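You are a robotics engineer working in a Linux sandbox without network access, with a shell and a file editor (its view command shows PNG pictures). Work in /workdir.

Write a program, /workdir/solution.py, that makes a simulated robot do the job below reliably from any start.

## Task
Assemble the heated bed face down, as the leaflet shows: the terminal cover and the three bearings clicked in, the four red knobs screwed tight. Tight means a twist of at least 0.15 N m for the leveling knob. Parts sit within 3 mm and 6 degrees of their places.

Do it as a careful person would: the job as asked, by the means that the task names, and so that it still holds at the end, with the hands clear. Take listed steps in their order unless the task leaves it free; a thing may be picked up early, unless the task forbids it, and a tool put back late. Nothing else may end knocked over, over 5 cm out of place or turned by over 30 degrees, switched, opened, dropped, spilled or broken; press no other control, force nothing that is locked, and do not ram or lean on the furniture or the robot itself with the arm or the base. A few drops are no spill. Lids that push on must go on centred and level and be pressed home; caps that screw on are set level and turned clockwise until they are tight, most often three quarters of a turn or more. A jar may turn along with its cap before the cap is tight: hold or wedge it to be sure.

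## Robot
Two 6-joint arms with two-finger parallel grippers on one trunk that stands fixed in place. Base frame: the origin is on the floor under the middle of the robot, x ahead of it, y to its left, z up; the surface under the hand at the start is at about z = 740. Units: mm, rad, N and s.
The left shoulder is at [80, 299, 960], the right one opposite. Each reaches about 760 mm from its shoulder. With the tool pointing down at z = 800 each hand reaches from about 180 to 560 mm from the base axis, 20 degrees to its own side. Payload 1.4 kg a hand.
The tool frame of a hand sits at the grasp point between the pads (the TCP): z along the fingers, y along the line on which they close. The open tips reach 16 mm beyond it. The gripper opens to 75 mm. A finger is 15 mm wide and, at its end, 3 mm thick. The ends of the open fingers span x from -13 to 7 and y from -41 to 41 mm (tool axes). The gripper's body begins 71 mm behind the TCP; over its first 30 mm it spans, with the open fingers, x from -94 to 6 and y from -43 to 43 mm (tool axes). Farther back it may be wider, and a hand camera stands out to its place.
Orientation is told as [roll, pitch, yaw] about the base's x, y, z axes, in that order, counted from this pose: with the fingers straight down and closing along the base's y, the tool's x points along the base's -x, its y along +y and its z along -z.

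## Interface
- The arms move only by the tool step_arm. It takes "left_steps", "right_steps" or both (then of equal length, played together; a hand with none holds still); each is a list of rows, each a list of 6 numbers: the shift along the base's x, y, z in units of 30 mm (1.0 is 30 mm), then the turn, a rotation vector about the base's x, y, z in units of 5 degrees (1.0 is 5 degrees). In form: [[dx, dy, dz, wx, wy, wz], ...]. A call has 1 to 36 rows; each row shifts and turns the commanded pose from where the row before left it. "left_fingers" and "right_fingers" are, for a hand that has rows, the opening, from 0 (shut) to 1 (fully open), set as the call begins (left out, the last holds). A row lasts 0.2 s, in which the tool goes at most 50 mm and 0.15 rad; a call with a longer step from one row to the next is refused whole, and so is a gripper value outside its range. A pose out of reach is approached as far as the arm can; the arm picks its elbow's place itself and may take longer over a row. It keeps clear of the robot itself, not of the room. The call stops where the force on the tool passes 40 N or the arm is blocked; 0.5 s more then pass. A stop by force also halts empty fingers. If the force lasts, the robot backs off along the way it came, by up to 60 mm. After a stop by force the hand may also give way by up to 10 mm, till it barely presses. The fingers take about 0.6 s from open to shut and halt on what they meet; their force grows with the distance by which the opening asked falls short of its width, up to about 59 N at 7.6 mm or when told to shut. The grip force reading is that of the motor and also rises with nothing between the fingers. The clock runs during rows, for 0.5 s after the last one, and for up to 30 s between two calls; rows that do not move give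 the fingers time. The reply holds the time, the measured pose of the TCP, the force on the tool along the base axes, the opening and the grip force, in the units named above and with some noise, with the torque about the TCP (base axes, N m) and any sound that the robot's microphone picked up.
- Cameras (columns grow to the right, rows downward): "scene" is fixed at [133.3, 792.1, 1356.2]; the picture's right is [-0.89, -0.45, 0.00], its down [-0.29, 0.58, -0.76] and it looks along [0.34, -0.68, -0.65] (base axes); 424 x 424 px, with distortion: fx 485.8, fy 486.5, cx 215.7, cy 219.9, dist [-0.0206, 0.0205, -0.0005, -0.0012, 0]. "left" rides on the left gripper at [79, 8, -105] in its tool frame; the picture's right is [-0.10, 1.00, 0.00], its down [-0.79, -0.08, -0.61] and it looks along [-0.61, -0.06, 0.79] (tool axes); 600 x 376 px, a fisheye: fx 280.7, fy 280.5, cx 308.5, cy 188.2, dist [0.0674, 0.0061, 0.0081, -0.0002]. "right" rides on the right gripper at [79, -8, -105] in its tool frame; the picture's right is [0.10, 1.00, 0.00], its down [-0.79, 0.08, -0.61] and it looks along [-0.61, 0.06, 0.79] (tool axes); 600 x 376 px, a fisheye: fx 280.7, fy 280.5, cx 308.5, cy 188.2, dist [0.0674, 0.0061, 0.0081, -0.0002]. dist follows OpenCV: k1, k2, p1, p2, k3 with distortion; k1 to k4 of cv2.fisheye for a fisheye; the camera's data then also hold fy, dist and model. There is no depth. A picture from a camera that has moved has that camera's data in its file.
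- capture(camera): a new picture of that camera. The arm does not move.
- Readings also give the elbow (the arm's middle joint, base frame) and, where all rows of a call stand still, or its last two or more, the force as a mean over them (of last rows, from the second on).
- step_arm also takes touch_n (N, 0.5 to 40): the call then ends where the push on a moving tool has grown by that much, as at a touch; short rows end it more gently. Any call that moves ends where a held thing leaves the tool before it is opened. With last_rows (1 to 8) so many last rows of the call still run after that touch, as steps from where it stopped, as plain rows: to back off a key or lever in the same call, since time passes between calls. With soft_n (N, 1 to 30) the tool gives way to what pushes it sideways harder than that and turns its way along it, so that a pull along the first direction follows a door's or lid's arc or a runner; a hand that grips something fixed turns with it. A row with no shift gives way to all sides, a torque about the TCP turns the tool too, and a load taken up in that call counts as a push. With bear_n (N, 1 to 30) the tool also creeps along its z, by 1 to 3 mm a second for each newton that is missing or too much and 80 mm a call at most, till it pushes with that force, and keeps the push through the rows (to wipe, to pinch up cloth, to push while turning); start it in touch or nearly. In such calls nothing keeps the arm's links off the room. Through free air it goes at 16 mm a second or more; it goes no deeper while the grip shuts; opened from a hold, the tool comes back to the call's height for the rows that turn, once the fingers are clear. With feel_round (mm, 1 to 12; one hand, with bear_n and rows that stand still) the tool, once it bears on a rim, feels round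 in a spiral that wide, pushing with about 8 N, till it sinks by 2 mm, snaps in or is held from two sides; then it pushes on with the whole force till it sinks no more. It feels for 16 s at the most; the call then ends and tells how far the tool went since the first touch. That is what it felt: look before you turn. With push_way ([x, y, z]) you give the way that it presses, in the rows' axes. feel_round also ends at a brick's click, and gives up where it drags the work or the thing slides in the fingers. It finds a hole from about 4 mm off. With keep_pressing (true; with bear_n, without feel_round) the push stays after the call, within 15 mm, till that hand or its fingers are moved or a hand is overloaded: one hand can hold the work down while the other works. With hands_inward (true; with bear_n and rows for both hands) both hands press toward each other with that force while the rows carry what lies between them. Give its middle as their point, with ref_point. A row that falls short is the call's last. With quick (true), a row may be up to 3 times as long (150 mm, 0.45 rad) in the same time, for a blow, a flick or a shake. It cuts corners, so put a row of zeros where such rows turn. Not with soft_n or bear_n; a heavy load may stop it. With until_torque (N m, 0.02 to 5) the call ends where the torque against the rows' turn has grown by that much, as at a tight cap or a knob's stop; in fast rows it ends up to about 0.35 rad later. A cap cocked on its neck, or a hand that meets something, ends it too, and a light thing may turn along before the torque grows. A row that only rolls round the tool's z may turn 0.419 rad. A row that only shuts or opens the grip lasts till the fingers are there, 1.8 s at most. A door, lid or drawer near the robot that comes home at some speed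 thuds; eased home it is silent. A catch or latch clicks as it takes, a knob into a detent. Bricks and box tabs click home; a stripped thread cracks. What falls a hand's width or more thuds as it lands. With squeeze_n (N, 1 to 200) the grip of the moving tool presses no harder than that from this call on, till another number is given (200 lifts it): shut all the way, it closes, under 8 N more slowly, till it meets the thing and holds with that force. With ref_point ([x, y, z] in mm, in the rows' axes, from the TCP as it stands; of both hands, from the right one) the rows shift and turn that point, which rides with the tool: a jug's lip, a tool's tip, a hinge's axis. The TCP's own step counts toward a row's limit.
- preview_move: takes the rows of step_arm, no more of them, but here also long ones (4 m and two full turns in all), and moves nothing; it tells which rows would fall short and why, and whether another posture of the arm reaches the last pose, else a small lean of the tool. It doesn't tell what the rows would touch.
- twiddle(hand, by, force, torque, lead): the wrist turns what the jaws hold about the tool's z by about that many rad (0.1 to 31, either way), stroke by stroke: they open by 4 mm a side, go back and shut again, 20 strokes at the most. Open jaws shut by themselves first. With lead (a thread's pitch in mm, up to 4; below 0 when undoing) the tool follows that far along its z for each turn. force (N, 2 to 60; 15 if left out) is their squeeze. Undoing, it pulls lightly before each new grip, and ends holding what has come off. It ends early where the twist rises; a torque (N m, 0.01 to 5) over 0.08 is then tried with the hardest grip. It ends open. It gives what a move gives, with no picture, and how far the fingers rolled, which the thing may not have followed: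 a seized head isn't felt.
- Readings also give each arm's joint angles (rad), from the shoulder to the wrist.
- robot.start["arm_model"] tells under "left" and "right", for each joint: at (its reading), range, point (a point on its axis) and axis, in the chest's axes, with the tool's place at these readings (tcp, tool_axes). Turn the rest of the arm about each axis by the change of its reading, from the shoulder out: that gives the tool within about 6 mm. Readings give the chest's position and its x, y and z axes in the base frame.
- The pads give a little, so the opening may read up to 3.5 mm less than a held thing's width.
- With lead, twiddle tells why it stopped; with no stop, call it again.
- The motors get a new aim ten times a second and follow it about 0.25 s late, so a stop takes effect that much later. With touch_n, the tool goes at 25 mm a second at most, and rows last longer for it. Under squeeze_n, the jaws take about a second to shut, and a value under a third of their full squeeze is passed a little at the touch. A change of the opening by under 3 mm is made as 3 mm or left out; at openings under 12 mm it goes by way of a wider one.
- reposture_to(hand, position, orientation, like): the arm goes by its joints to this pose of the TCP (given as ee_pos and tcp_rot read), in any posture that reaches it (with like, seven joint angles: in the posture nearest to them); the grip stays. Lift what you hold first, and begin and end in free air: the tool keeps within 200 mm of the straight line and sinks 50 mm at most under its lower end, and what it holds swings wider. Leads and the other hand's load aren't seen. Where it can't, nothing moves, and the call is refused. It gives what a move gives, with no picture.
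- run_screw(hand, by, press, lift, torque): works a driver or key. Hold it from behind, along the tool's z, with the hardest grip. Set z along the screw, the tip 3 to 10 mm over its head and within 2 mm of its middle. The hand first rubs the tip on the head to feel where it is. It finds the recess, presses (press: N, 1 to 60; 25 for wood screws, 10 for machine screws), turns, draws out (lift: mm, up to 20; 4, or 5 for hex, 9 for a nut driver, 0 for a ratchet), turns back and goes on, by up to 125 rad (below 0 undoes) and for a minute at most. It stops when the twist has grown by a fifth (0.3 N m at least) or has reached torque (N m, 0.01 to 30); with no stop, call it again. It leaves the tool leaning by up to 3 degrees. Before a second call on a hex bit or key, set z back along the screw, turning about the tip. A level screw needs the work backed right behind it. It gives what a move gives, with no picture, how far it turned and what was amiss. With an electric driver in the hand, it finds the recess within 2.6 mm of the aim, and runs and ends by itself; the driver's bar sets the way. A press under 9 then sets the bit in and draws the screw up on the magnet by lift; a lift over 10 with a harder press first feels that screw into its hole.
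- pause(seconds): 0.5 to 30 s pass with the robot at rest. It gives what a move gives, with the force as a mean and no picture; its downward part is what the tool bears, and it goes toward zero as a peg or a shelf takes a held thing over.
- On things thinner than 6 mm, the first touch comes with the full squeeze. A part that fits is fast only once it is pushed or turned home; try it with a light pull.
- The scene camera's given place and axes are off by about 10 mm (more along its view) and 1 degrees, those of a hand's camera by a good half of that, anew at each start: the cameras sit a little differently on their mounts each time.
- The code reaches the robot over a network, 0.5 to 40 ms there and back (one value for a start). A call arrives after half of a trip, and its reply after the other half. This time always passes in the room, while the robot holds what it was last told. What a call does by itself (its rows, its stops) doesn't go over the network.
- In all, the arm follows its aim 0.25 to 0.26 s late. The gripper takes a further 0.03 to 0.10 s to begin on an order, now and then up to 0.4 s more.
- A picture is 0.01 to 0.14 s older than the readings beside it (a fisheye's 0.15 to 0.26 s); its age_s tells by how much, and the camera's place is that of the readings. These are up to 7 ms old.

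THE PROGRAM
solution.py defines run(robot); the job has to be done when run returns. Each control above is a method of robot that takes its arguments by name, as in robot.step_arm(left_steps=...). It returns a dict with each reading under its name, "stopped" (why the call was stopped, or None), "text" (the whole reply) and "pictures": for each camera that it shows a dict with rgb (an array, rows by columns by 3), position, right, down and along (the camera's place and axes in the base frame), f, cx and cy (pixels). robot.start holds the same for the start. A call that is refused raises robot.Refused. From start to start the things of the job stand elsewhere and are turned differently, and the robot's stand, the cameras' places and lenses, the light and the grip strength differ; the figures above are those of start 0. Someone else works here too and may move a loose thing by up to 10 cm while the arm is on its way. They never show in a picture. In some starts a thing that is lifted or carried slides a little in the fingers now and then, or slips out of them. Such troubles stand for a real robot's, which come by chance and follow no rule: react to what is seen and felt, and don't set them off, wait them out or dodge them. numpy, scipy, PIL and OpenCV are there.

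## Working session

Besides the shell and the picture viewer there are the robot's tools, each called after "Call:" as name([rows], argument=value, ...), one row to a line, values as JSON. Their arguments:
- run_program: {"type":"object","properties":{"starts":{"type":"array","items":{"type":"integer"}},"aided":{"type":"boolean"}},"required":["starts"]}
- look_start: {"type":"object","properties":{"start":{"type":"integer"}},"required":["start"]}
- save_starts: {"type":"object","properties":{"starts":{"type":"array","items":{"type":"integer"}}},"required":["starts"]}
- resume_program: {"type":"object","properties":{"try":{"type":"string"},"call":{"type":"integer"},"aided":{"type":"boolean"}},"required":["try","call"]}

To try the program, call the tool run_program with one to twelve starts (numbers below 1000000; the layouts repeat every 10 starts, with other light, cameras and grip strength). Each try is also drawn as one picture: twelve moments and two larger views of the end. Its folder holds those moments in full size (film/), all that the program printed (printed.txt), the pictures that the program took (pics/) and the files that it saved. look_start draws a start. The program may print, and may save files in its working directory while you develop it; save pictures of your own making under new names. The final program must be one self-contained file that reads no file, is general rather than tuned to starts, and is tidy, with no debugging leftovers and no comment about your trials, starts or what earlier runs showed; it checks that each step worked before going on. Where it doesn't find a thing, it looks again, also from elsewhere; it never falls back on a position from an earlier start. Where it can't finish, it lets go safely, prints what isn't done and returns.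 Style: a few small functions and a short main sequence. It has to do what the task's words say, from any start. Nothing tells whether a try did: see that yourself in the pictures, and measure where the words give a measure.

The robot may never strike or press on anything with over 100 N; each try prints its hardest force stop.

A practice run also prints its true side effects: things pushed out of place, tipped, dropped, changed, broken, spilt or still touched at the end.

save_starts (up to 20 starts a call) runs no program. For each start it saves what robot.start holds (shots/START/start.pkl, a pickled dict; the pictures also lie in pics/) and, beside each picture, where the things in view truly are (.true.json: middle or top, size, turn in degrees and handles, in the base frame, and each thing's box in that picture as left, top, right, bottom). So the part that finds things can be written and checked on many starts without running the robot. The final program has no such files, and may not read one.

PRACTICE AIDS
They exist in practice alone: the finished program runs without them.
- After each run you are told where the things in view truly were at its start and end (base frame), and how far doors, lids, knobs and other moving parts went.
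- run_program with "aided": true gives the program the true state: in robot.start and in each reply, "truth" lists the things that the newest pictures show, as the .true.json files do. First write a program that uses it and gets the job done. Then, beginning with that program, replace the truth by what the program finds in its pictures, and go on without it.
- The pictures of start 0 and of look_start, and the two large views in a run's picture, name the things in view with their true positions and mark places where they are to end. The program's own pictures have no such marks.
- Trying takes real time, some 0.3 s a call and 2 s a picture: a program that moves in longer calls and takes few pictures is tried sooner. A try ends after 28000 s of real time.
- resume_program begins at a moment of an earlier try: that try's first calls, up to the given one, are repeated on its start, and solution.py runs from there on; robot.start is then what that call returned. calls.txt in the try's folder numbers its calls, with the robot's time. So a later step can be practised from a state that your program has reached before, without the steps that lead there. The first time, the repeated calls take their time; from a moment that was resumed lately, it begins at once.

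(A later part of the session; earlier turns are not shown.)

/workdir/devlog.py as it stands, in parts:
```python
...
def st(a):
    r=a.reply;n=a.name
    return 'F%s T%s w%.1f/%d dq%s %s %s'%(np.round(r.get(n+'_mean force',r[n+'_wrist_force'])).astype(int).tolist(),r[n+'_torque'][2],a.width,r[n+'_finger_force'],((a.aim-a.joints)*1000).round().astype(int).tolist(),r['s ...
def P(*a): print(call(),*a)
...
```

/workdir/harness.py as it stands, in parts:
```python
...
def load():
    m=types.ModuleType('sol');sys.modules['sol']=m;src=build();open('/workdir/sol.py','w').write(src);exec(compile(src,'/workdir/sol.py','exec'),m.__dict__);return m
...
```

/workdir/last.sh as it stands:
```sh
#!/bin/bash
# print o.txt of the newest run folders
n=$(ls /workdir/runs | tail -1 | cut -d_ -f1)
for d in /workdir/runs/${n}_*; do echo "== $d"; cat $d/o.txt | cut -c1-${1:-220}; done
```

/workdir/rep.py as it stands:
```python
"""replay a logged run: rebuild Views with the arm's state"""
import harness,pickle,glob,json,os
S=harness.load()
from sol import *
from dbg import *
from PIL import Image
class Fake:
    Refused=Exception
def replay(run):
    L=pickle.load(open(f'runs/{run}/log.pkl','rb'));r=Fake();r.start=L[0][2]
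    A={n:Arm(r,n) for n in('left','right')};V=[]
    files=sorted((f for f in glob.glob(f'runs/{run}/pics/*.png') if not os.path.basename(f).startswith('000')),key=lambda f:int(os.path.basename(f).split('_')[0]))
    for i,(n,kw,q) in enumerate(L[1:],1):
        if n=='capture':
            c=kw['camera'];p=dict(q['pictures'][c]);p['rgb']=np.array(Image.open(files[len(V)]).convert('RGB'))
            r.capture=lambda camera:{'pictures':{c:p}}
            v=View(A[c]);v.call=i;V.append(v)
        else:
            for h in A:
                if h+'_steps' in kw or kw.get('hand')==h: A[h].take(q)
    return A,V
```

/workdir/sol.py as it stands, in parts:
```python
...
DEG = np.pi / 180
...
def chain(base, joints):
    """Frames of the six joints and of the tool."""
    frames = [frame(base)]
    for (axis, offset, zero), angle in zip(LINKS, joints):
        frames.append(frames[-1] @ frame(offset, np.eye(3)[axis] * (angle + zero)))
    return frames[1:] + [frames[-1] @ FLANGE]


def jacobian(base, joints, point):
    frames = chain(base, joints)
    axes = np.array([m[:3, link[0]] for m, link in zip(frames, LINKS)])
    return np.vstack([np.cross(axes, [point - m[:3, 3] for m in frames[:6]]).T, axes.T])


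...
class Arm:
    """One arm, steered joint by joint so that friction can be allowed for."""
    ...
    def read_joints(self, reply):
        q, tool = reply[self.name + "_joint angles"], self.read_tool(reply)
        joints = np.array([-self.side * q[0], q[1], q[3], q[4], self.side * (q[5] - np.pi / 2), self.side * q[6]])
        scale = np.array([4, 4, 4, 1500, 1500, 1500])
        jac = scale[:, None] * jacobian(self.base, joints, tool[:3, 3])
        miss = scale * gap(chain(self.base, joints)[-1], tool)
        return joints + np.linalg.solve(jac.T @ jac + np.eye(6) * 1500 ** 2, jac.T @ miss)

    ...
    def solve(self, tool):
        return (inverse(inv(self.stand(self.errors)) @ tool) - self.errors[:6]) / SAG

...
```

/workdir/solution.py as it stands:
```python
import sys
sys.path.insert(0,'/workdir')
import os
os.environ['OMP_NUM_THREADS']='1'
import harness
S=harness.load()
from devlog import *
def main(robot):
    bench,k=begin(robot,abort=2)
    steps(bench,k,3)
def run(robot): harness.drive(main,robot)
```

```bash
cd /workdir; bash last.sh 170 | grep -v '^$'
```

```text
== /workdir/runs/051_start30
120 stock bed [482. 106.] -89 co[528,439] sp[479,236] sp[650,154] sp[311,481] sp[312,440] ca[456,-222] be[407,338] be[321,237] be[611,318] kn[473,-60] kn[549,-83] kn[311,
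120 == step 1 t 190 real 142
120 MOVE knob right cost 4.9 tilt 17 roll -1 w35 [473. -60.] -> [ 556. -220.  740.] t 190 real 143
122  locate knob [-1.4,0.6,-0.4,-0.,0.,-0.7] 1.00 w51.0 T[459, -67, 746] y168 t0
137  locate knob [0.3,0.6,-0.2,-0.,0.,-0.3] 1.00 w33.9 T[459, -67, 747] y168 t0
147  locate knob [0.4,0.1,-0.2,-0.,0.,0.4] 1.00 w45.0 T[541, -230, 746] y149 t0
147 MOVE knob right cost 7.0 tilt 24 roll 2 w35 [342.  26.] -> [ 580. -148.  740.] t 231 real 169
149  locate knob [1.9,-0.4,-0.2,-0.,0.,0.1] 0.96 w51.0 T[331, 20, 746] y42 t0
159  locate knob [-0.1,-0.2,-0.,0.,0.,-2.2] 0.97 w33.9 T[332, 18, 747] y40 t1
174  locate knob [0.6,0.6,-0.1,-0.,0.,0.3] 1.00 w45.0 T[565, -158, 746] y-1 t0
200 stock bed [481. 107.] -89 co[529,438] sp[650,154] sp[480,235] sp[312,439] sp[312,480] ca[455,-221] be[407,337] be[321,236] be[610,318] kn[581,-151] kn[549,-82] kn[557
200 MOVE bed left cost 1.0 tilt 24 roll 22 w24 [481. 107.] -> [414.   0. 740.] t 292 real 228
203  locate bed [-1.6,3.3,-0.,0.,-0.1,0.5] 0.91 w39.9 T[470, 100, 763] y-90 t0
207  locate bed [-0.2,-0.1,-0.1,0.1,-0.2,-0.] 0.92 w23.7 T[470, 100, 763] y-90 t0
213   look [2.7,3.5,-0.,-0.,-0.1,-1.] 0.90
Trouble: the bed did not come along
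213 TROUBLE the bed did not come along
242 stock bed [429.  16.] -90 co[529,438] sp[650,154] sp[479,235] sp[312,440] sp[312,480] ca[455,-221] be[408,337] be[320,239] be[611,318] kn[581,-152] kn[557,-225] kn[31
242 MOVE bed left cost 1.2 tilt 28 roll 33 w24 [429.  16.] -> [426.   0. 740.] t 368 real 281
245  locate bed [-1.4,4.,-0.1,0.,-0.1,0.6] 0.91 w39.6 T[416, 10, 763] y-90 t0
248  locate bed [-1.1,-0.6,-0.3,0.,-0.1,-0.] 0.92 w23.7 T[416, 11, 763] y-90 t0
254   look [1.3,1.6,0.2,0.,-0.1,-0.2] 0.90
254 == step 2 t 410 real 296
254 MOVE cover left cost 2.3 tilt 20 roll -35 w32 [529. 438.] -> [503.  14. 744.] t 410 real 296
256  locate cover [-0.9,-1.4,-0.,-0.,0.,-0.4] 1.00 w47.7 T[523, 428, 747] y69 t0
263  locate cover [-1.6,0.4,-0.1,0.,0.,0.2] 1.00 w31.2 T[523, 427, 747] y69 t0
265   load [-0.2,-0.,0.1,-0.,1.,-0.1] 0.88 shift 0.3 w31.2
265   look [1.8,2.3,-0.1,0.1,-0.1,0.3] 0.95
267   load [-0.5,-0.,0.3,-0.2,-0.2,0.] 0.97 shift 0.2 w31.2
267   look [-1.5,-2.1,-0.1,-0.,-0.1,-0.2] 0.98
281   load [-0.8,-0.,0.6,-0.2,0.,-0.2] 0.76 shift 0.3 w31.2
281   look [0.2,0.7,0.,-0.,-0.1,0.1] 0.96
281   miss [ 0.15 -0.92] h 1.6 -0.1,1.6,0.1]
294   load [-0.7,-0.,0.5,-0.3,0.7,-0.1] 0.90 shift 0.3 w31.2
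294   look [0.2,-0.2,0.2,0.1,-0.1,-0.1] 0.97
294   miss [-0.49  0.53] h 3.1 0.7,2.6,0.2]
307   load [-0.6,-0.1,0.5,-0.1,0.6,-0.4] 0.84 shift 0.3 w31.2
307   look [-0.7,-0.,0.,-0.,-0.1,0.] 0.97
307   miss [ 3.27 -1.25] h 4.7 1.4,3.4,-0.]
310  DAB 0 0 2.2 F[-10, 7, 6] T0.04 w31.2/34 dq[0, 49, 15, -2, -3, -2]  
325   load [-0.7,-0.,0.6,-0.1,0.9,-0.2] 0.94 shift 0.3 w31.2
325   look [0.5,0.2,-0.1,0.,-0.1,-0.1] 0.97
325   miss [-1.57  0.71] h 4.4 1.9,5.3,0.1]
338   load [-0.6,-0.1,0.4,-0.1,-0.3,-0.1] 0.87 shift 0.3 w31.2
338   look [-0.2,0.4,-0.3,0.,-0.,0.] 0.97
338   miss [ 3.51 -2.42] h 9.4 1.2,4.3,0.]
351   load [-0.8,-0.1,0.8,-0.3,0.3,-0.1] 0.97 shift 0.3 w31.2
351   look [-0.1,-0.1,-0.,0.,-0.1,0.] 0.98
351   miss [ 1.05 -0.4 ] h 3.2 1.9,5.6,-0.]
353  DAB -1 0 8.1 F[-11, 6, 2] T0.02 w31.2/35 dq[0, 25, 6, 7, -2, 2]  
354  seated [-0.7,0.7,0.6,2.7,6.6,-0.] F[-10, 7, 7] T0.02 w31.2/35 dq[0, 50, 25, -7, -2, 2]  
358   look [0.1,-0.4,0.,0.,-0.1,-0.1] 0.89
358  placed [-0.1,-0.5,0.9,0.,0.,0.] 0.96 T[492, 5, 752] y89 t0
366   press 8 [-0.7  0.4  1. ] F[4, -1, 8] T0.0 w4.5/0 dq[1, 52, 18, 3, 2, 0]  
367   press 12 [-0.8  1.1  0. ] F[-3, 1, 12] T0.05 w4.5/0 dq[0, 75, 31, 3, 5, 1]  
368   press 16 [-0.8  1.3 -1.2] F[-2, 1, 15] T0.0 w4.5/0 dq[0, 100, 38, 8, 5, 1]  snap
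370 == step 3 t 542 real 402
DONE
== /workdir/runs/051_start33
108 stock bed [565. -46.] -83 co[414,-101] sp[407,6] sp[425,-47] sp[414,125] sp[462,141] ca[569,-278] be[530,232] be[717,106] be[693,-19] kn[411,-335] kn[461,-422] kn[564
108 == step 1 t 177 real 129
108 MOVE cover right cost 6.3 tilt 1 roll -54 w32 [ 414. -101.] -> [ 412. -172.  740.] t 177 real 129
110  locate cover [-3.6,-1.1,0.1,0.,-0.,-0.3] 1.00 w48.1 T[421, -97, 747] y-122 t0
120  locate cover [0.1,-0.4,0.2,-0.,-0.,-0.1] 1.00 w31.2 T[421, -98, 747] y-122 t0
130  locate cover [1.4,0.7,0.4,0.,0.,0.1] 1.00 w41.1 T[424, -166, 747] y-59 t0
130 MOVE spacer right cost 4.9 tilt 10 roll 2 w16 [407.   6.] -> [ 436. -220.  740.] t 214 real 153
132  locate spacer [-1.8,1.2,0.1,-0.,0.,-0.4] 1.00 w32.2 T[414, 12, 749] y19 t0
141  locate spacer [0.5,0.5,0.,-0.,0.,-0.] 0.85 w14.0 T[415, 12, 749] y19 t0
153  locate spacer [0.6,0.7,0.1,-0.,0.,0.2] 1.00 w26.0 T[448, -214, 749] y-7 t0
153 MOVE spacer right cost 4.7 tilt 6 roll 21 w16 [425. -47.] -> [ 484. -244.  740.] t 245 real 176
155  locate spacer [-1.4,-3.1,0.,-0.,0.,-0.1] 1.00 w32.0 T[432, -44, 749] y-24 t0
159  locate spacer [0.,1.1,0.1,-0.,0.,-0.1] 0.95 w14.6 T[433, -44, 749] y-24 t0
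169  locate spacer [0.9,-0.3,0.1,-0.,0.,-0.3] 1.00 w26.5 T[494, -239, 749] y-66 t0
195 stock bed [560. -48.] -83 co[412,-170] sp[455,132] sp[409,118] sp[436,-219] sp[483,-243] ca[568,-278] be[530,232] be[715,107] be[692,-18] kn[412,-334] kn[462,-422] kn
195 MOVE bed right cost 3.7 tilt 46 roll -13 w24 [560. -48.] -> [426.   0. 740.] t 310 real 224
197  locate bed [2.7,4.5,-0.2,0.1,-0.1,0.3] 0.90 w40.0 T[572, -37, 763] y-82 t0
201  locate bed [-0.7,0.2,-0.4,0.,-0.1,-0.2] 0.76 w23.4 T[572, -38, 763] y-83 t0
207   look [1.,-2.9,0.1,0.1,0.,0.6] 0.83
207 == step 2 t 336 real 240
207 MOVE cover right cost 3.2 tilt 24 roll 11 w32 [ 412. -170.] -> [512.  -7. 744.] t 336 real 240
209  locate cover [1.3,-1.6,0.1,-0.,0.,0.6] 1.00 w47.6 T[424, -166, 747] y-59 t0
213  locate cover [-0.6,-0.2,-0.1,-0.,0.,-0.] 1.00 w31.2 T[424, -166, 747] y-59 t0
215   load [-0.1,-0.1,0.,0.2,0.9,-0.2] 1.00 shift 0.3 w30.9
215   look [0.7,-1.5,0.3,0.,0.1,-0.2] 0.91
217   load [-0.2,0.1,0.2,-0.,1.6,0.4] 1.00 shift 0.6 w30.9
217   look [-0.5,0.5,0.1,0.,0.,0.1] 0.94
227   load [-0.6,-0.,0.3,0.2,0.5,0.1] 0.67 shift 0.2 w30.9
227   look [-0.2,0.6,-0.2,0.,0.,-0.] 0.96
227   miss [ 0.63 -0.29] h 1.5 -0.4,-0.3,0.2]
229   load [-0.6,0.,0.2,0.3,0.7,0.2] 0.72 shift 0.3 w30.9
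229   look [-0.,-0.1,-0.1,0.1,0.,0.1] 0.97
229   miss [0.51 0.25] h 1.5 -0.1,-0.2,-0.1]
230   load [-0.6,0.,0.3,0.2,0.5,0.3] 0.67 shift 0.2 w30.9
230   look [-0.,0.,-0.1,0.1,0.,-0.] 0.96
230   miss [0.51 0.24] h 1.5 -0.1,-0.2,-0.1]
232  DAB 0 0 9.2 F[-8, -6, 4] T0.03 w30.9/57 dq[0, 29, 0, 8, -1, 1]  
233  seated [-0.6,-0.,-0.4,-0.7,0.5,-0.1] F[-9, -6, 8] T-0.03 w30.9/58 dq[-1, 57, 12, 2, 0, 2]  
237   look [0.2,0.2,1.,0.,-0.,-0.] 0.89
237  placed [-0.2,-0.9,1.,0.,0.,0.] 0.98 T[522, -2, 752] y-90 t0
243   press 8 [-0.3  0.5  0.2] F[-2, -1, 6] T-0.02 w4.2/0 dq[0, 53, 29, 40, 14, -1]  
244   press 12 [-1.3  0.3 -1.2] F[0, 1, 10] T0.02 w4.2/0 dq[0, 77, 44, 58, 19, -2]  
245   press 16 [-2.4  0.5 -3.5] F[2, 2, 15] T0.04 w4.2/0 dq[-1, 100, 59, 79, 26, -2]  snap
247 == step 3 t 385 real 280
DONE
```

View /workdir/runs/051_start33/film.png

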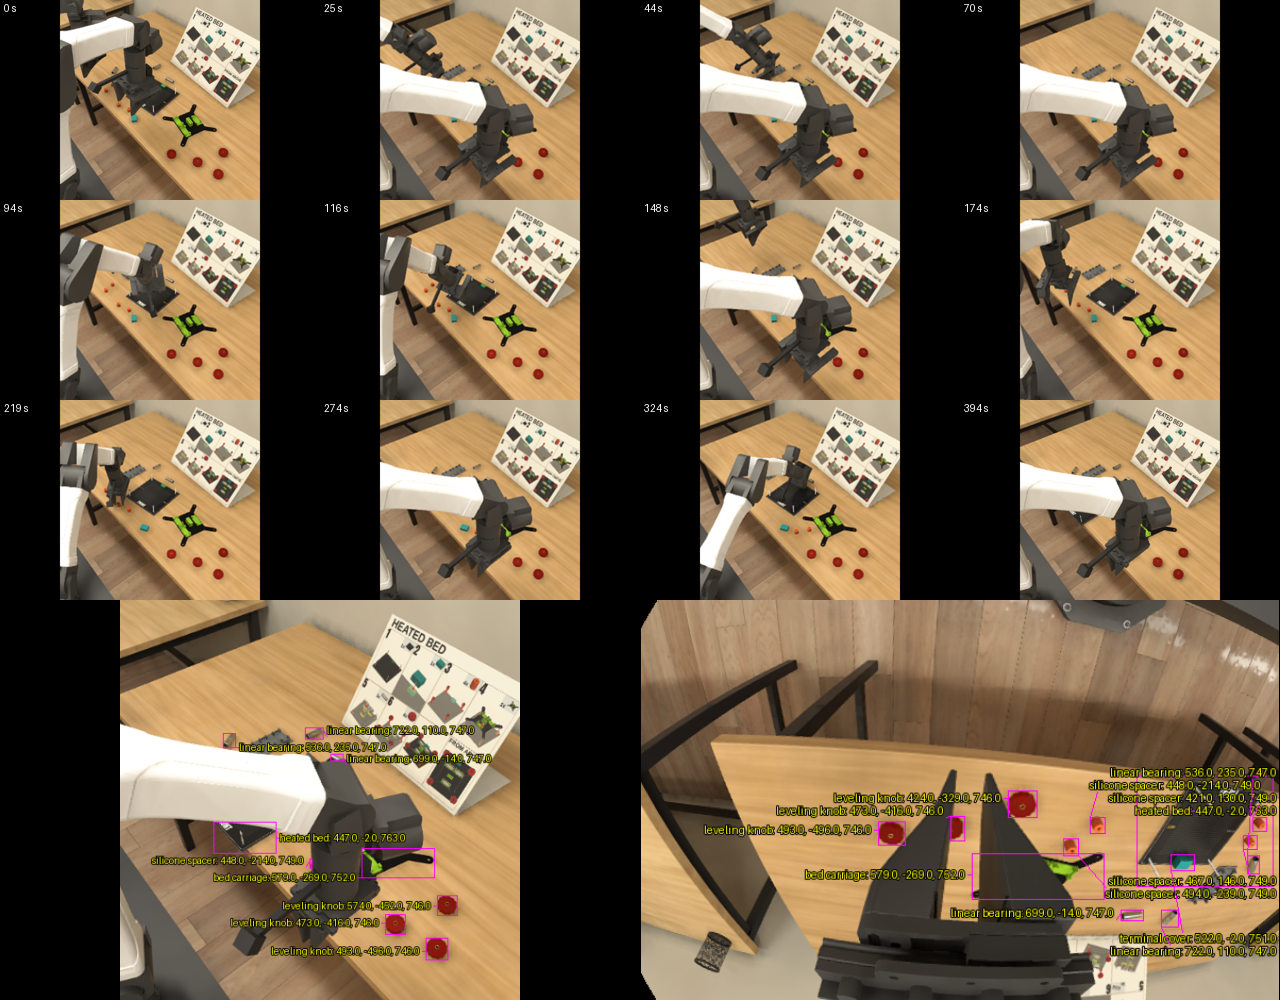

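```bash
cd /workdir; cat > jl.py <<'EOF'
# per-call commanded and measured joint changes:  jl.py run hand first last
import sys
from rep import *
run,h,f,l=sys.argv[1],sys.argv[2],int(sys.argv[3]),int(sys.argv[4]);base=int(sys.argv[5]) if len(sys.argv)>5 else 0
L=pickle.load(open(f'runs/{run}/log.pkl','rb'));r=Fake();r.start=pickle.load(open('runs/050_start30/log.pkl','rb'))[0][2];a=Arm(r,h);q=None
for i,(n,kw,rep) in enumerate(L,base):
    if h+'_ee_pos' not in rep: continue
    j=a.read_joints(rep)
    if f<=i<=l and (h+'_steps' in kw or kw.get('hand')==h):
        s=''
        if h+'_steps' in kw:
            R=np.array(kw[h+'_steps'])*np.repeat([30,5*DEG],3);J=jacobian(a.base,q,chain(a.base,q)[-1][:3,3]);C=np.cumsum(np.linalg.solve(J,R.T).T,0)*1000
            s='n%d pulse%s end%s'%(len(R),C[0].round().astype(int).tolist(),C[-1].round().astype(int).tolist())
        print(i,n[:4],s.replace(', ',','),'went',((j-q)*1000).round(1).tolist(),'F',np.round(rep[h+'_wrist_force']).astype(int).tolist(),rep['stopped'] or '')
    q=j
EOF
python jl.py 051_start30 left 266 324
```

```text
266 step n9 pulse[-5,-24,-9,44,-1,-12] end[59,180,-171,-18,-15,-49] went [60.5, 204.7, -225.5, 24.1, -13.3, -37.4] F [-7, 5, 0] 
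268 step n5 pulse[-8,26,25,-41,-12,-10] end[-5,10,17,-31,-1,0] went [-1.4, 12.0, 2.4, -34.3, 0.1, -5.0] F [0, -1, 0] 
269 step n3 pulse[4,34,-10,24,-26,-1] end[4,12,-12,6,-9,-1] went [1.8, 9.6, -2.5, 3.3, -9.7, 0.2] F [-4, 2, -1] 
270 step n3 pulse[2,1,-3,20,-19,0] end[2,1,-3,2,-4,0] went [0.8, -0.0, -0.2, 8.8, -7.7, -0.0] F [-3, 2, -1] 
271 step n3 pulse[1,0,0,-17,-17,0] end[1,0,0,0,-2,0] went [0.1, -0.1, 0.1, -2.0, 0.2, 0.3] F [-3, 2, 0] 
272 step n3 pulse[0,0,0,-17,-17,0] end[0,0,0,0,-2,0] went [-0.5, -0.8, 0.3, 0.2, -4.2, 0.7] F [-1, 0, 0] 
273 step n3 pulse[0,-1,0,-19,16,1] end[0,-1,0,-2,1,1] went [-0.1, 0.1, -7.1, -0.3, 0.8, -0.1] F [0, 1, 0] 
274 step n3 pulse[0,29,-5,1,-1,-26] end[0,5,-7,1,-1,-12] went [0.6, 13.7, -6.9, 0.2, 0.0, -13.4] F [-4, 2, 0] 
275 step n3 pulse[1,-23,-5,25,0,21] end[1,2,-7,8,0,7] went [0.0, -0.0, -0.5, 4.4, 0.3, 2.3] F [-4, 2, -2] 
276 step n3 pulse[0,-27,2,17,0,16] end[0,-2,0,1,0,3] went [0.2, -0.5, -18.9, 14.7, -0.1, 2.5] F [3, -2, -1] 
277 step n3 pulse[0,3,-19,38,0,14] end[0,4,-19,20,0,1] went [0.3, 1.4, -8.0, 8.6, -0.4, 2.9] F [-8, 5, 0] 
278 step n3 pulse[0,30,-6,21,0,14] end[0,8,-8,4,0,1] went [0.3, 11.0, -5.6, 10.7, -0.1, 3.2] F [0, 0, 0] 
279 step n3 pulse[0,5,-6,-14,0,15] end[0,5,-6,3,0,3] went [-0.2, 0.1, -1.2, -0.4, 0.5, 2.9] F [-5, 4, 0] 
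280 step n3 pulse[0,0,-1,0,1,14] end[0,0,-1,0,1,1] went [0.1, -0.1, -0.1, -0.0, -0.1, 1.9] F [-6, 3, 0] 
282 step n3 pulse[0,0,0,0,18,-19] end[0,0,0,0,3,-6] went [0.1, 0.4, -1.5, 0.4, 1.5, -5.0] F [-6, 4, 0] 
283 step n3 pulse[0,0,-2,1,-2,-20] end[0,0,-2,0,-2,-6] went [-0.7, -0.2, -4.0, 0.1, 0.3, -6.9] F [-4, 3, 0] 
284 step n3 pulse[-1,0,-4,24,17,20] end[-1,0,-4,6,3,7] went [0.4, -0.2, -0.1, -0.3, 2.1, 4.6] F [-2, 0, -2] 
285 step n3 pulse[0,0,0,21,0,15] end[0,0,0,3,0,2] went [-0.5, 0.4, -3.2, 12.4, -0.2, 3.5] F [-5, 4, -1] 
286 step n3 pulse[-1,0,-3,5,17,20] end[-1,0,-3,5,2,7] went [0.7, 0.3, -1.7, 0.2, 0.2, 6.0] F [-7, 4, -2] 
287 step n3 pulse[1,0,-2,0,0,-20] end[1,0,-2,0,0,-7] went [0.4, -0.3, -3.6, -0.5, 0.1, -8.3] F [-4, 2, 0] 
288 step n3 pulse[0,28,-1,-2,-17,-18] end[0,5,-3,-1,-2,-6] went [-0.3, 2.3, -3.5, 0.7, -0.9, -4.3] F [-7, 6, 0] 
289 step n3 pulse[0,24,-2,22,2,18] end[0,1,-4,5,2,5] went [0.1, -0.7, -3.4, -0.1, 0.5, 4.0] F [-5, 4, 0] 
290 step n3 pulse[0,26,-1,23,1,16] end[0,4,-3,5,1,3] went [0.3, 3.3, -10.6, 10.3, -0.4, 3.5] F [-8, 6, 0] 
291 step n3 pulse[0,27,-8,27,0,14] end[0,5,-11,9,0,1] went [-0.2, 10.9, -8.8, 17.5, 0.4, 1.7] F [-8, 5, 0] 
292 step n3 pulse[0,3,-9,-9,0,13] end[0,3,-9,9,0,0] went [-0.1, -0.1, -17.6, 1.3, 0.4, 3.2] F [-6, 3, -1] 
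293 step n3 pulse[0,32,-15,30,0,-13] end[0,10,-18,12,0,0] went [-0.1, 10.5, -3.3, 14.7, 0.2, -1.7] F [-8, 6, -1] 
295 step n3 pulse[0,0,-3,-15,0,15] end[0,0,-3,2,0,3] went [-0.2, -0.5, -5.7, -1.0, -0.7, 0.0] F [-4, 2, 0] 
296 step n3 pulse[0,27,-4,21,-1,-15] end[0,4,-6,4,-1,-2] went [-0.2, 1.9, -5.3, 3.6, -0.0, 0.1] F [-6, 4, -1] 
297 step n3 pulse[0,26,-3,21,-1,-17] end[0,3,-5,4,0,-4] went [-0.6, 7.2, -13.5, 8.6, 0.3, -0.0] F [-8, 5, 0] 
298 step n3 pulse[0,30,-12,28,0,-19] end[-1,7,-14,11,0,-5] went [1.2, 17.1, -18.7, 16.4, -0.4, -7.4] F [-5, 2, -1] 
299 step n3 pulse[1,13,-19,30,0,21] end[1,13,-19,13,0,7] went [-0.2, 0.3, -9.2, 6.5, 0.8, 3.4] F [-5, 4, -1] 
300 step n3 pulse[0,0,-9,29,1,15] end[0,0,-9,11,1,2] went [0.5, 0.2, -18.7, 19.2, -0.4, 2.3] F [-2, 2, 1] 
301 step n3 pulse[1,33,-15,11,-18,-23] end[1,11,-19,12,-3,-10] went [-0.0, 18.8, -16.0, 2.4, -0.2, -3.5] F [-4, 3, 0] 
302 step n3 pulse[0,8,-16,33,1,25] end[0,8,-16,14,1,12] went [-0.4, -0.2, -12.2, 16.6, -0.2, 3.4] F [-4, 2, -1] 
303 step n3 pulse[0,28,-10,28,0,9] end[0,5,-12,11,0,-3] went [0.6, 8.8, -2.4, 10.5, -0.2, 0.3] F [-6, 4, 0] 
304 step n3 pulse[1,3,-3,-17,-1,20] end[1,4,-2,0,0,7] went [-0.1, 0.0, 0.7, -2.8, 0.2, 3.3] F [0, 0, 1] 
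305 step n3 pulse[0,0,1,-18,0,13] end[0,0,1,-1,0,0] went [-0.3, 0.1, -1.2, -3.6, -0.2, 2.8] F [-7, 5, 0] 
306 step n3 pulse[0,0,-1,-1,-17,-27] end[0,0,-1,-1,-2,-13] went [0.4, 0.9, -12.7, 1.7, -0.7, -9.8] F [-5, 4, 0] 
308 step n3 pulse[0,11,1,0,0,0] end[0,33,5,-2,0,0] went [-0.5, 11.1, 1.1, -0.7, 1.3, 0.1] F [-5, 3, 2] 
309 step n3 pulse[0,4,1,0,0,0] end[0,12,3,-1,0,0] went [0.2, 0.4, 0.6, -1.4, 0.0, -0.1] F [-4, 3, 4] 
310 step n3 pulse[0,4,1,-1,0,0] end[0,11,4,-2,0,0] went [-0.3, 2.8, -3.8, 2.8, 0.4, -0.7] F [-10, 7, 6] 
311 step n3 pulse[0,-13,-11,3,1,1] end[0,-43,-25,7,3,2] went [0.4, -1.6, -1.8, -0.0, 0.1, 0.6] F [-2, 2, 0] 
312 step n3 pulse[0,-36,2,-2,0,1] end[0,-10,-2,0,0,1] went [1.3, -1.4, 0.6, -0.6, -0.9, -0.7] F [2, -2, -1] 
313 step n3 pulse[1,-28,3,36,-25,17] end[1,-2,1,18,-10,4] went [0.3, 1.4, -9.3, 27.8, -7.0, 1.1] F [-4, 3, -1] 
314 step n3 pulse[0,6,-10,-12,-16,14] end[0,6,-9,5,-1,2] went [-0.1, 0.3, -2.0, -1.9, -1.4, 2.8] F [-3, 1, 0] 
315 step n3 pulse[0,0,-2,3,2,18] end[0,0,-2,3,2,5] went [-0.2, 1.3, -10.4, 1.7, 1.4, 5.0] F [-7, 5, 0] 
316 step n3 pulse[0,1,-11,30,2,17] end[0,1,-11,12,1,4] went [0.0, 0.0, -2.2, 13.6, 0.2, 3.2] F [-7, 5, -1] 
317 step n3 pulse[0,0,-2,4,0,16] end[0,0,-2,4,0,3] went [0.1, 1.0, -23.2, 3.7, -0.6, 2.7] F [-9, 6, -1] 
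318 step n3 pulse[0,0,19,-24,-1,-17] end[0,1,3,-5,-1,-5] went [0.0, -1.8, 3.2, -2.9, 0.6, -0.1] F [3, -1, 0] 
319 step n3 pulse[0,-3,22,-22,1,0] end[0,-2,6,-3,1,0] went [0.2, -0.5, 6.7, -4.2, -0.5, 0.0] F [-1, 0, 0] 
320 step n3 pulse[0,-1,20,-20,-1,0] end[0,-1,3,-1,-1,0] went [0.2, 1.3, 8.7, -5.0, 0.8, 0.2] F [-4, 2, -1] 
321 step n3 pulse[0,0,17,0,-17,-18] end[0,1,-2,0,-2,-5] went [0.1, 0.2, 0.2, 0.6, -0.3, -5.4] F [-5, 2, -1] 
322 step n3 pulse[0,-1,20,0,-18,-13] end[0,0,1,1,-3,-1] went [0.1, 0.7, -1.7, 4.7, -4.7, -4.3] F [-6, 4, 0] 
323 step n3 pulse[0,28,-7,26,-2,-16] end[0,5,-9,9,-2,-4] went [-0.5, 2.9, -2.8, 12.4, 0.9, 0.6] F [-6, 4, -1] 
324 step n3 pulse[-1,-2,-3,-13,1,-15] end[-1,-2,-3,4,1,-2] went [0.2, -0.4, -0.4, -0.5, -0.4, -4.2] F [-4, 2, -1] 
```

```bash
cd /workdir && wc -l p*.py harness.py devlog.py solution.py && cat p1_base.py
```

```text
  297 p1_base.py
  224 p2_vision.py
  207 p3_things.py
   66 p4_calib.py
   92 p5_bench.py
  102 p6_plan.py
  154 p7_hands.py
   95 p8_knobs.py
  143 p9_main.py
   25 harness.py
   66 devlog.py
   11 solution.py
 1482 total
"""Assemble the heated bed face down, in the order of the leaflet.

Each arm is first calibrated against the bed with its hand camera. Every part is
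then found by colour, measured by fitting its outline, and set by eye and feel.
Frames are 4x4 matrices in the base frame; lengths are in mm, angles in rad.
"""
import copy
import itertools
from collections import namedtuple

import cv2
import numpy as np
from scipy.optimize import least_squares
from scipy.spatial import ConvexHull
from scipy.spatial.transform import Rotation

TABLE = 740.0
DEG = np.pi / 180


class Trouble(Exception):
    """A step did not work."""


# ---------------------------------------------------------------- frames

def frame(at=(0, 0, 0), turn=(0, 0, 0)):
    m = np.eye(4)
    m[:3, :3], m[:3, 3] = cv2.Rodrigues(np.array(turn, float))[0], at
    return m


def spin(axis, angle):
    return frame(turn=np.eye(3)[axis] * angle)


def lifted(m, height):
    return frame((0, 0, height)) @ m


def apply(m, points):
    return np.asarray(points, float) @ m[:3, :3].T + m[:3, 3]


def gap(a, b):
    """Shift and turn, in base axes, that lead from frame a to frame b."""
    return np.r_[b[:3, 3] - a[:3, 3], Rotation.from_matrix(b[:3, :3] @ a[:3, :3].T).as_rotvec()]


def moved(m, step):
    return frame(m[:3, 3] + step[:3], step[3:]) @ frame(-m[:3, 3]) @ m


def level(x, y, yaw=0.0):
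    """A frame on the table."""
    return frame((x, y, TABLE), (0, 0, yaw))


def heading(m):
    return np.arctan2(m[1, 0], m[0, 0])


def upright(m):
    """The frame on the table below this one."""
    return level(*m[:2, 3], heading(m))


inv, norm = np.linalg.inv, np.linalg.norm
DOWN = spin(1, np.pi)


# ---------------------------------------------------------------- kinematics

LINKS = [(2, (0, 0, 0), 0), (1, (20, 0, 0), 0), (1, (0, 0, 264), -np.pi / 2),
         (1, (245, 0, 60), -np.pi / 2), (0, (0, 0, -74), 0), (2, (0, 0, 0), 0)]
FLANGE = frame((-44, 0, -166.3)) @ DOWN
LOWEST = np.array([-2.3, -1.4, 0.56, -1.41, -1.41, -1.94])
HIGHEST = np.array([2.3, 1.9, 2.9, 1.41, 1.41, 1.94])
FRICTION = np.array([6, 21, 15, 13, 11, 11]) * 1e-3      # lag of a moving joint
WRIST_LAG = np.array([0, 0, 0, 0.8, 0.6, 0.6])           # in rows
BREAKAWAY = np.array([11, 26, 20, 17, 14, 12]) * 1e-3    # a pulse moves a joint from here on,
RESPONSE = np.array([0.8, 1.3, 1.3, 0.9, 0.85, 0.85])   # by this share of the rest,
JERK = np.array([2.5, 4.5, 5, 2.5, 1.5, 1.5]) * 1e-3     # with this scatter
BACKLASH = np.array([1.1, 0, 0, 0.3, 0.3, 0.3]) * 1e-3
SAG = 1 + np.array([0, 7, 4, 1.5, -6.5, 0]) * 1e-3      # true angle for each radian read
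LEAN = np.array([0, -0.0143])                          # of the trunk, about x and y


def chain(base, joints):
    """Frames of the six joints and of the tool."""
    frames = [frame(base)]
    for (axis, offset, zero), angle in zip(LINKS, joints):
        frames.append(frames[-1] @ frame(offset, np.eye(3)[axis] * (angle + zero)))
    return frames[1:] + [frames[-1] @ FLANGE]


def jacobian(base, joints, point):
    frames = chain(base, joints)
    axes = np.array([m[:3, link[0]] for m, link in zip(frames, LINKS)])
    return np.vstack([np.cross(axes, [point - m[:3, 3] for m in frames[:6]]).T, axes.T])


def inverse(tools):
    """Joint angles for tool frames; the elbow stays straight where it is too far."""
    x, y, above, _ = np.moveaxis(tools @ inv(FLANGE), (-2, -1), (0, 1))
    swing = np.arctan2(y[3], x[3])
    ahead, aside = x * np.cos(swing) + y * np.sin(swing), y * np.cos(swing) - x * np.sin(swing)
    pitch, lean, roll = np.arctan2(ahead[2], above[2]), -np.arcsin(aside[2]), np.arctan2(aside[0], aside[1])
    out, up = ahead[3] - 20 + 74 * np.sin(pitch), above[3] + 74 * np.cos(pitch)
    upper, fore = 264, np.hypot(245, 60)
    bend = np.arccos(np.clip((out ** 2 + up ** 2 - upper ** 2 - fore ** 2) / (2 * upper * fore), -1, 1))
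    shoulder = np.arctan2(out, up) - np.arctan2(fore * np.sin(bend), upper + fore * np.cos(bend))
    elbow = bend + np.arctan2(60, 245)
    return np.stack([swing, shoulder, elbow, pitch + np.pi - shoulder - elbow, lean, roll], -1)


# ---------------------------------------------------------------- the arm

class Arm:
    """One arm, steered joint by joint so that friction can be allowed for."""

    def __init__(self, robot, name):
        self.robot, self.name, self.side = robot, name, 1 if name == "left" else -1
        self.base = np.array([60, 300.0 * self.side, 960])
        picture = robot.start["pictures"][name]
        axes = np.array([picture["right"], picture["down"], picture["along"]]).T
        given = frame(picture["position"], Rotation.from_matrix(axes).as_rotvec())
        self.mount = inv(self.read_tool(robot.start)) @ given
        self.errors = np.zeros(17)            # joint zeros, base shift and lean, camera shift and turn
        self.joints = self.aim = self.read_joints(robot.start)
        self.way, self.balance, self.snaps, self.load = np.zeros(6), np.float32(1), 0, None
        self.take(robot.start)

    def read_tool(self, reply):
        turn = Rotation.from_euler("xyz", reply[self.name + "_tcp_rot"]).as_rotvec()
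        return frame(reply[self.name + "_ee_pos"], turn) @ DOWN

    def read_joints(self, reply):
        q, tool = reply[self.name + "_joint angles"], self.read_tool(reply)
        joints = np.array([-self.side * q[0], q[1], q[3], q[4], self.side * (q[5] - np.pi / 2), self.side * q[6]])
        scale = np.array([4, 4, 4, 1500, 1500, 1500])
        jac = scale[:, None] * jacobian(self.base, joints, tool[:3, 3])
        miss = scale * gap(chain(self.base, joints)[-1], tool)
        return joints + np.linalg.solve(jac.T @ jac + np.eye(6) * 1500 ** 2, jac.T @ miss)

    def take(self, reply):
        joints = self.read_joints(reply)
        self.went, self.joints, self.reply = joints - self.joints, joints, reply
        self.way = np.clip(self.way + self.went / 0.004, -1, 1)
        self.width = reply[self.name + "_width"]
        self.snaps += "snap" in str(reply.get("heard"))
        return reply

    def stand(self, errors):
        return frame(self.base + errors[6:9], (*LEAN + errors[9:11], 0))

    def tool(self, joints=None, way=None, errors=None):
        """Where the tool truly is at these readings."""
        joints = self.joints if joints is None else joints
        way = self.way if way is None else way
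        errors = self.errors if errors is None else errors
        return self.stand(errors) @ chain((0, 0, 0), joints * SAG + errors[:6] - BACKLASH * way)[-1]

    def eye(self, errors=None):
        """The camera in the tool frame."""
        errors = self.errors if errors is None else errors
        return self.mount @ frame(errors[11:14], errors[14:])

    def solve(self, tool):
        return (inverse(inv(self.stand(self.errors)) @ tool) - self.errors[:6]) / SAG

    def strain(self, tools):
        """How awkward tool frames are for the arm; infinite out of reach or too near the trunk."""
        joints, ahead = self.solve(tools), tools[..., 0, :] @ np.array([(40, 0, -166, 1), (-44, 0, -70, 1)]).T
        within = ((joints > LOWEST) & (joints < HIGHEST)).all(-1) & (ahead > (205, 255)).all(-1)
        elbow, lean, roll = np.maximum(1.2 - joints[..., 2], 0), joints[..., 4], joints[..., 5]
        return np.where(within, (elbow / 0.35) ** 2 + (lean / 0.7) ** 2 + (roll / 1.6) ** 4, np.inf)

    def azimuth(self, point):
        return np.arctan2(point[1] - self.base[1], point[0] - self.base[0])

    def play(self, aims, opening=None, **options):
        """Send the motors through these joint angles, a row or more each; returns why they stopped, if they did."""
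        rows = []
        for aim in aims:
            for count in itertools.count(1):
                tools = [chain(self.base, joints)[-1] for joints in np.linspace(self.aim, aim, count + 1)]
                steps = np.array([gap(*pair) for pair in zip(tools, tools[1:])])
                if max(norm(steps[:, :3], axis=1).max() / 48, norm(steps[:, 3:], axis=1).max() / 0.145,
                       abs(aim - self.aim).max() / count / 0.25) < 1:
                    break
            rows += (steps / np.repeat([30, 5 * DEG], 3)).tolist()
            self.aim = aim
        if opening is not None:
            options[self.name + "_fingers"] = float(np.clip(opening / 75, 0, 1))
        before = self.joints
        for first in range(0, len(rows), 36):
            reply = self.take(self.robot.step_arm(**{self.name + "_steps": rows[first:first + 36]}, **options))
            if any("out of reach" in key for key in reply):
                self.rest()
                raise Trouble("the %s arm fell short of a pose" % self.name)
            if reply["stopped"]:
                self.rest()
                break
        self.went = self.joints - before
        return reply["stopped"]

    def rest(self):
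        """Tell the motors to stay where they are."""
        self.aim = self.joints
        try:
            self.take(self.robot.reposture_to(hand=self.name, position=self.reply[self.name + "_ee_pos"],
                                              orientation=self.reply[self.name + "_tcp_rot"]))
        except self.robot.Refused:
            pass

    def grip(self, opening):
        """Set the fingers and wait till they are there."""
        self.play([self.aim] * 5, opening)

    def relax(self):
        """Stop pressing."""
        self.play(np.linspace(self.aim, self.joints, 4)[1:])

    def follow(self, path, opening=None, **options):
        """Go through these joint angles, leading each joint by its friction and lag."""
        path = np.array([self.joints, *path, path[-1], path[-1]])
        ahead = np.diff(path, axis=0)
        going = abs(path - path[0]).max(0) > 0.002
        way, aims = np.zeros(6), []
        for k in range(len(ahead) - 1):
            way = np.where(going & (abs(ahead[k]) > 1e-4), np.sign(ahead[k]), way)
            aims.append(path[k + 1] + FRICTION * way + WRIST_LAG * ahead[k + 1])
        return self.play(aims + [aims[-1], path[-1]], opening, **options)

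    def learn(self, stopped):
        """After a move through free air, allow for the droop that it has left."""
        if stopped:
            raise Trouble(stopped)
        self.aim = self.aim - 0.3 * (abs(self.went) > 0.002) * np.clip(self.aim - self.joints, -0.03, 0.03)

    def nudge(self, step):
        """Shift joints a little by a short pulse, and leave them at rest."""
        goal = self.joints + step
        pulse = self.joints + np.sign(step) * BREAKAWAY + step / RESPONSE
        self.play([pulse, pulse, goal])
        self.aim = self.aim - 0.002 * np.sign(step) * (self.went * step < 0.3 * step ** 2)

    def line(self, tool, pace=15, opening=None, free=True):
        """Go straight to a tool frame, by about pace mm a row."""
        here = self.tool(way=0)
        step = gap(here, tool)
        count = int(max(norm(step[:3]), norm(step[3:]) * 300) / pace) + 1
        path = [self.solve(moved(here, step * k / count)) for k in range(1, count + 1)]
        stopped = self.follow(path, opening)
        if free:
            self.learn(stopped)

    def travel(self, tool, opening=None, height=85):
        """Go to a tool frame by the joints, with the grasp point at least this far over the table."""
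        here = self.tool(way=0)
        up, over = (lifted(m, max(TABLE + height - m[2, 3], 0)) for m in (here, tool))
        path = []
        for start, end, pace in ((here, up, 0.06), (up, over, 0.1), (over, tool, 0.06)):
            start, end = self.solve(start), self.solve(end)
            for joints in np.linspace(start, end, int(abs(end - start).max() / pace) + 2)[1:]:
                sag = min(self.tool(start)[2, 3], self.tool(end)[2, 3]) - self.tool(joints)[2, 3]
                path.append(self.solve(lifted(self.tool(joints, 0), sag)) if sag > 2 else joints)
        self.learn(self.follow(path, opening))

    def settle(self, tool, point=(0, 0, 0), within=0.5, lever=50, rise=1.0):
        """Creep to a tool frame, judged at a point of the tool, with as few joints as will do."""
        weight, goal = np.array([1, 1, rise, lever, lever, lever]), tool @ frame(point)
        for _ in range(12):
            here = self.tool() @ frame(point)
            miss = weight * gap(here, goal)
            if norm(miss) < within:
                break
            jac = weight[:, None] * jacobian(self.base, self.joints, here[:3, 3])
            step = fewest_joints(jac, miss)
            if not step.any():
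                break
            self.nudge(step + 0.5 * np.sign(step) * BACKLASH * (1 - np.sign(step) * self.way))
        return norm(weight * gap(self.tool() @ frame(point), goal))


def fewest_joints(jac, miss):
    """The joint step that leaves the least miss, given that each joint moved adds its scatter."""
    best, least = np.zeros(6), miss @ miss
    for use in map(np.array, itertools.product((False, True), repeat=6)):
        part = jac[:, use]
        step = np.linalg.solve(part.T @ part + np.eye(use.sum()) * 200, part.T @ miss)
        cost = norm(part @ step - miss) ** 2 + 0.4 * norm(part * JERK[use]) ** 2
        if cost < least:
            best, least = np.zeros(6), cost
            best[use] = step
    return best
```

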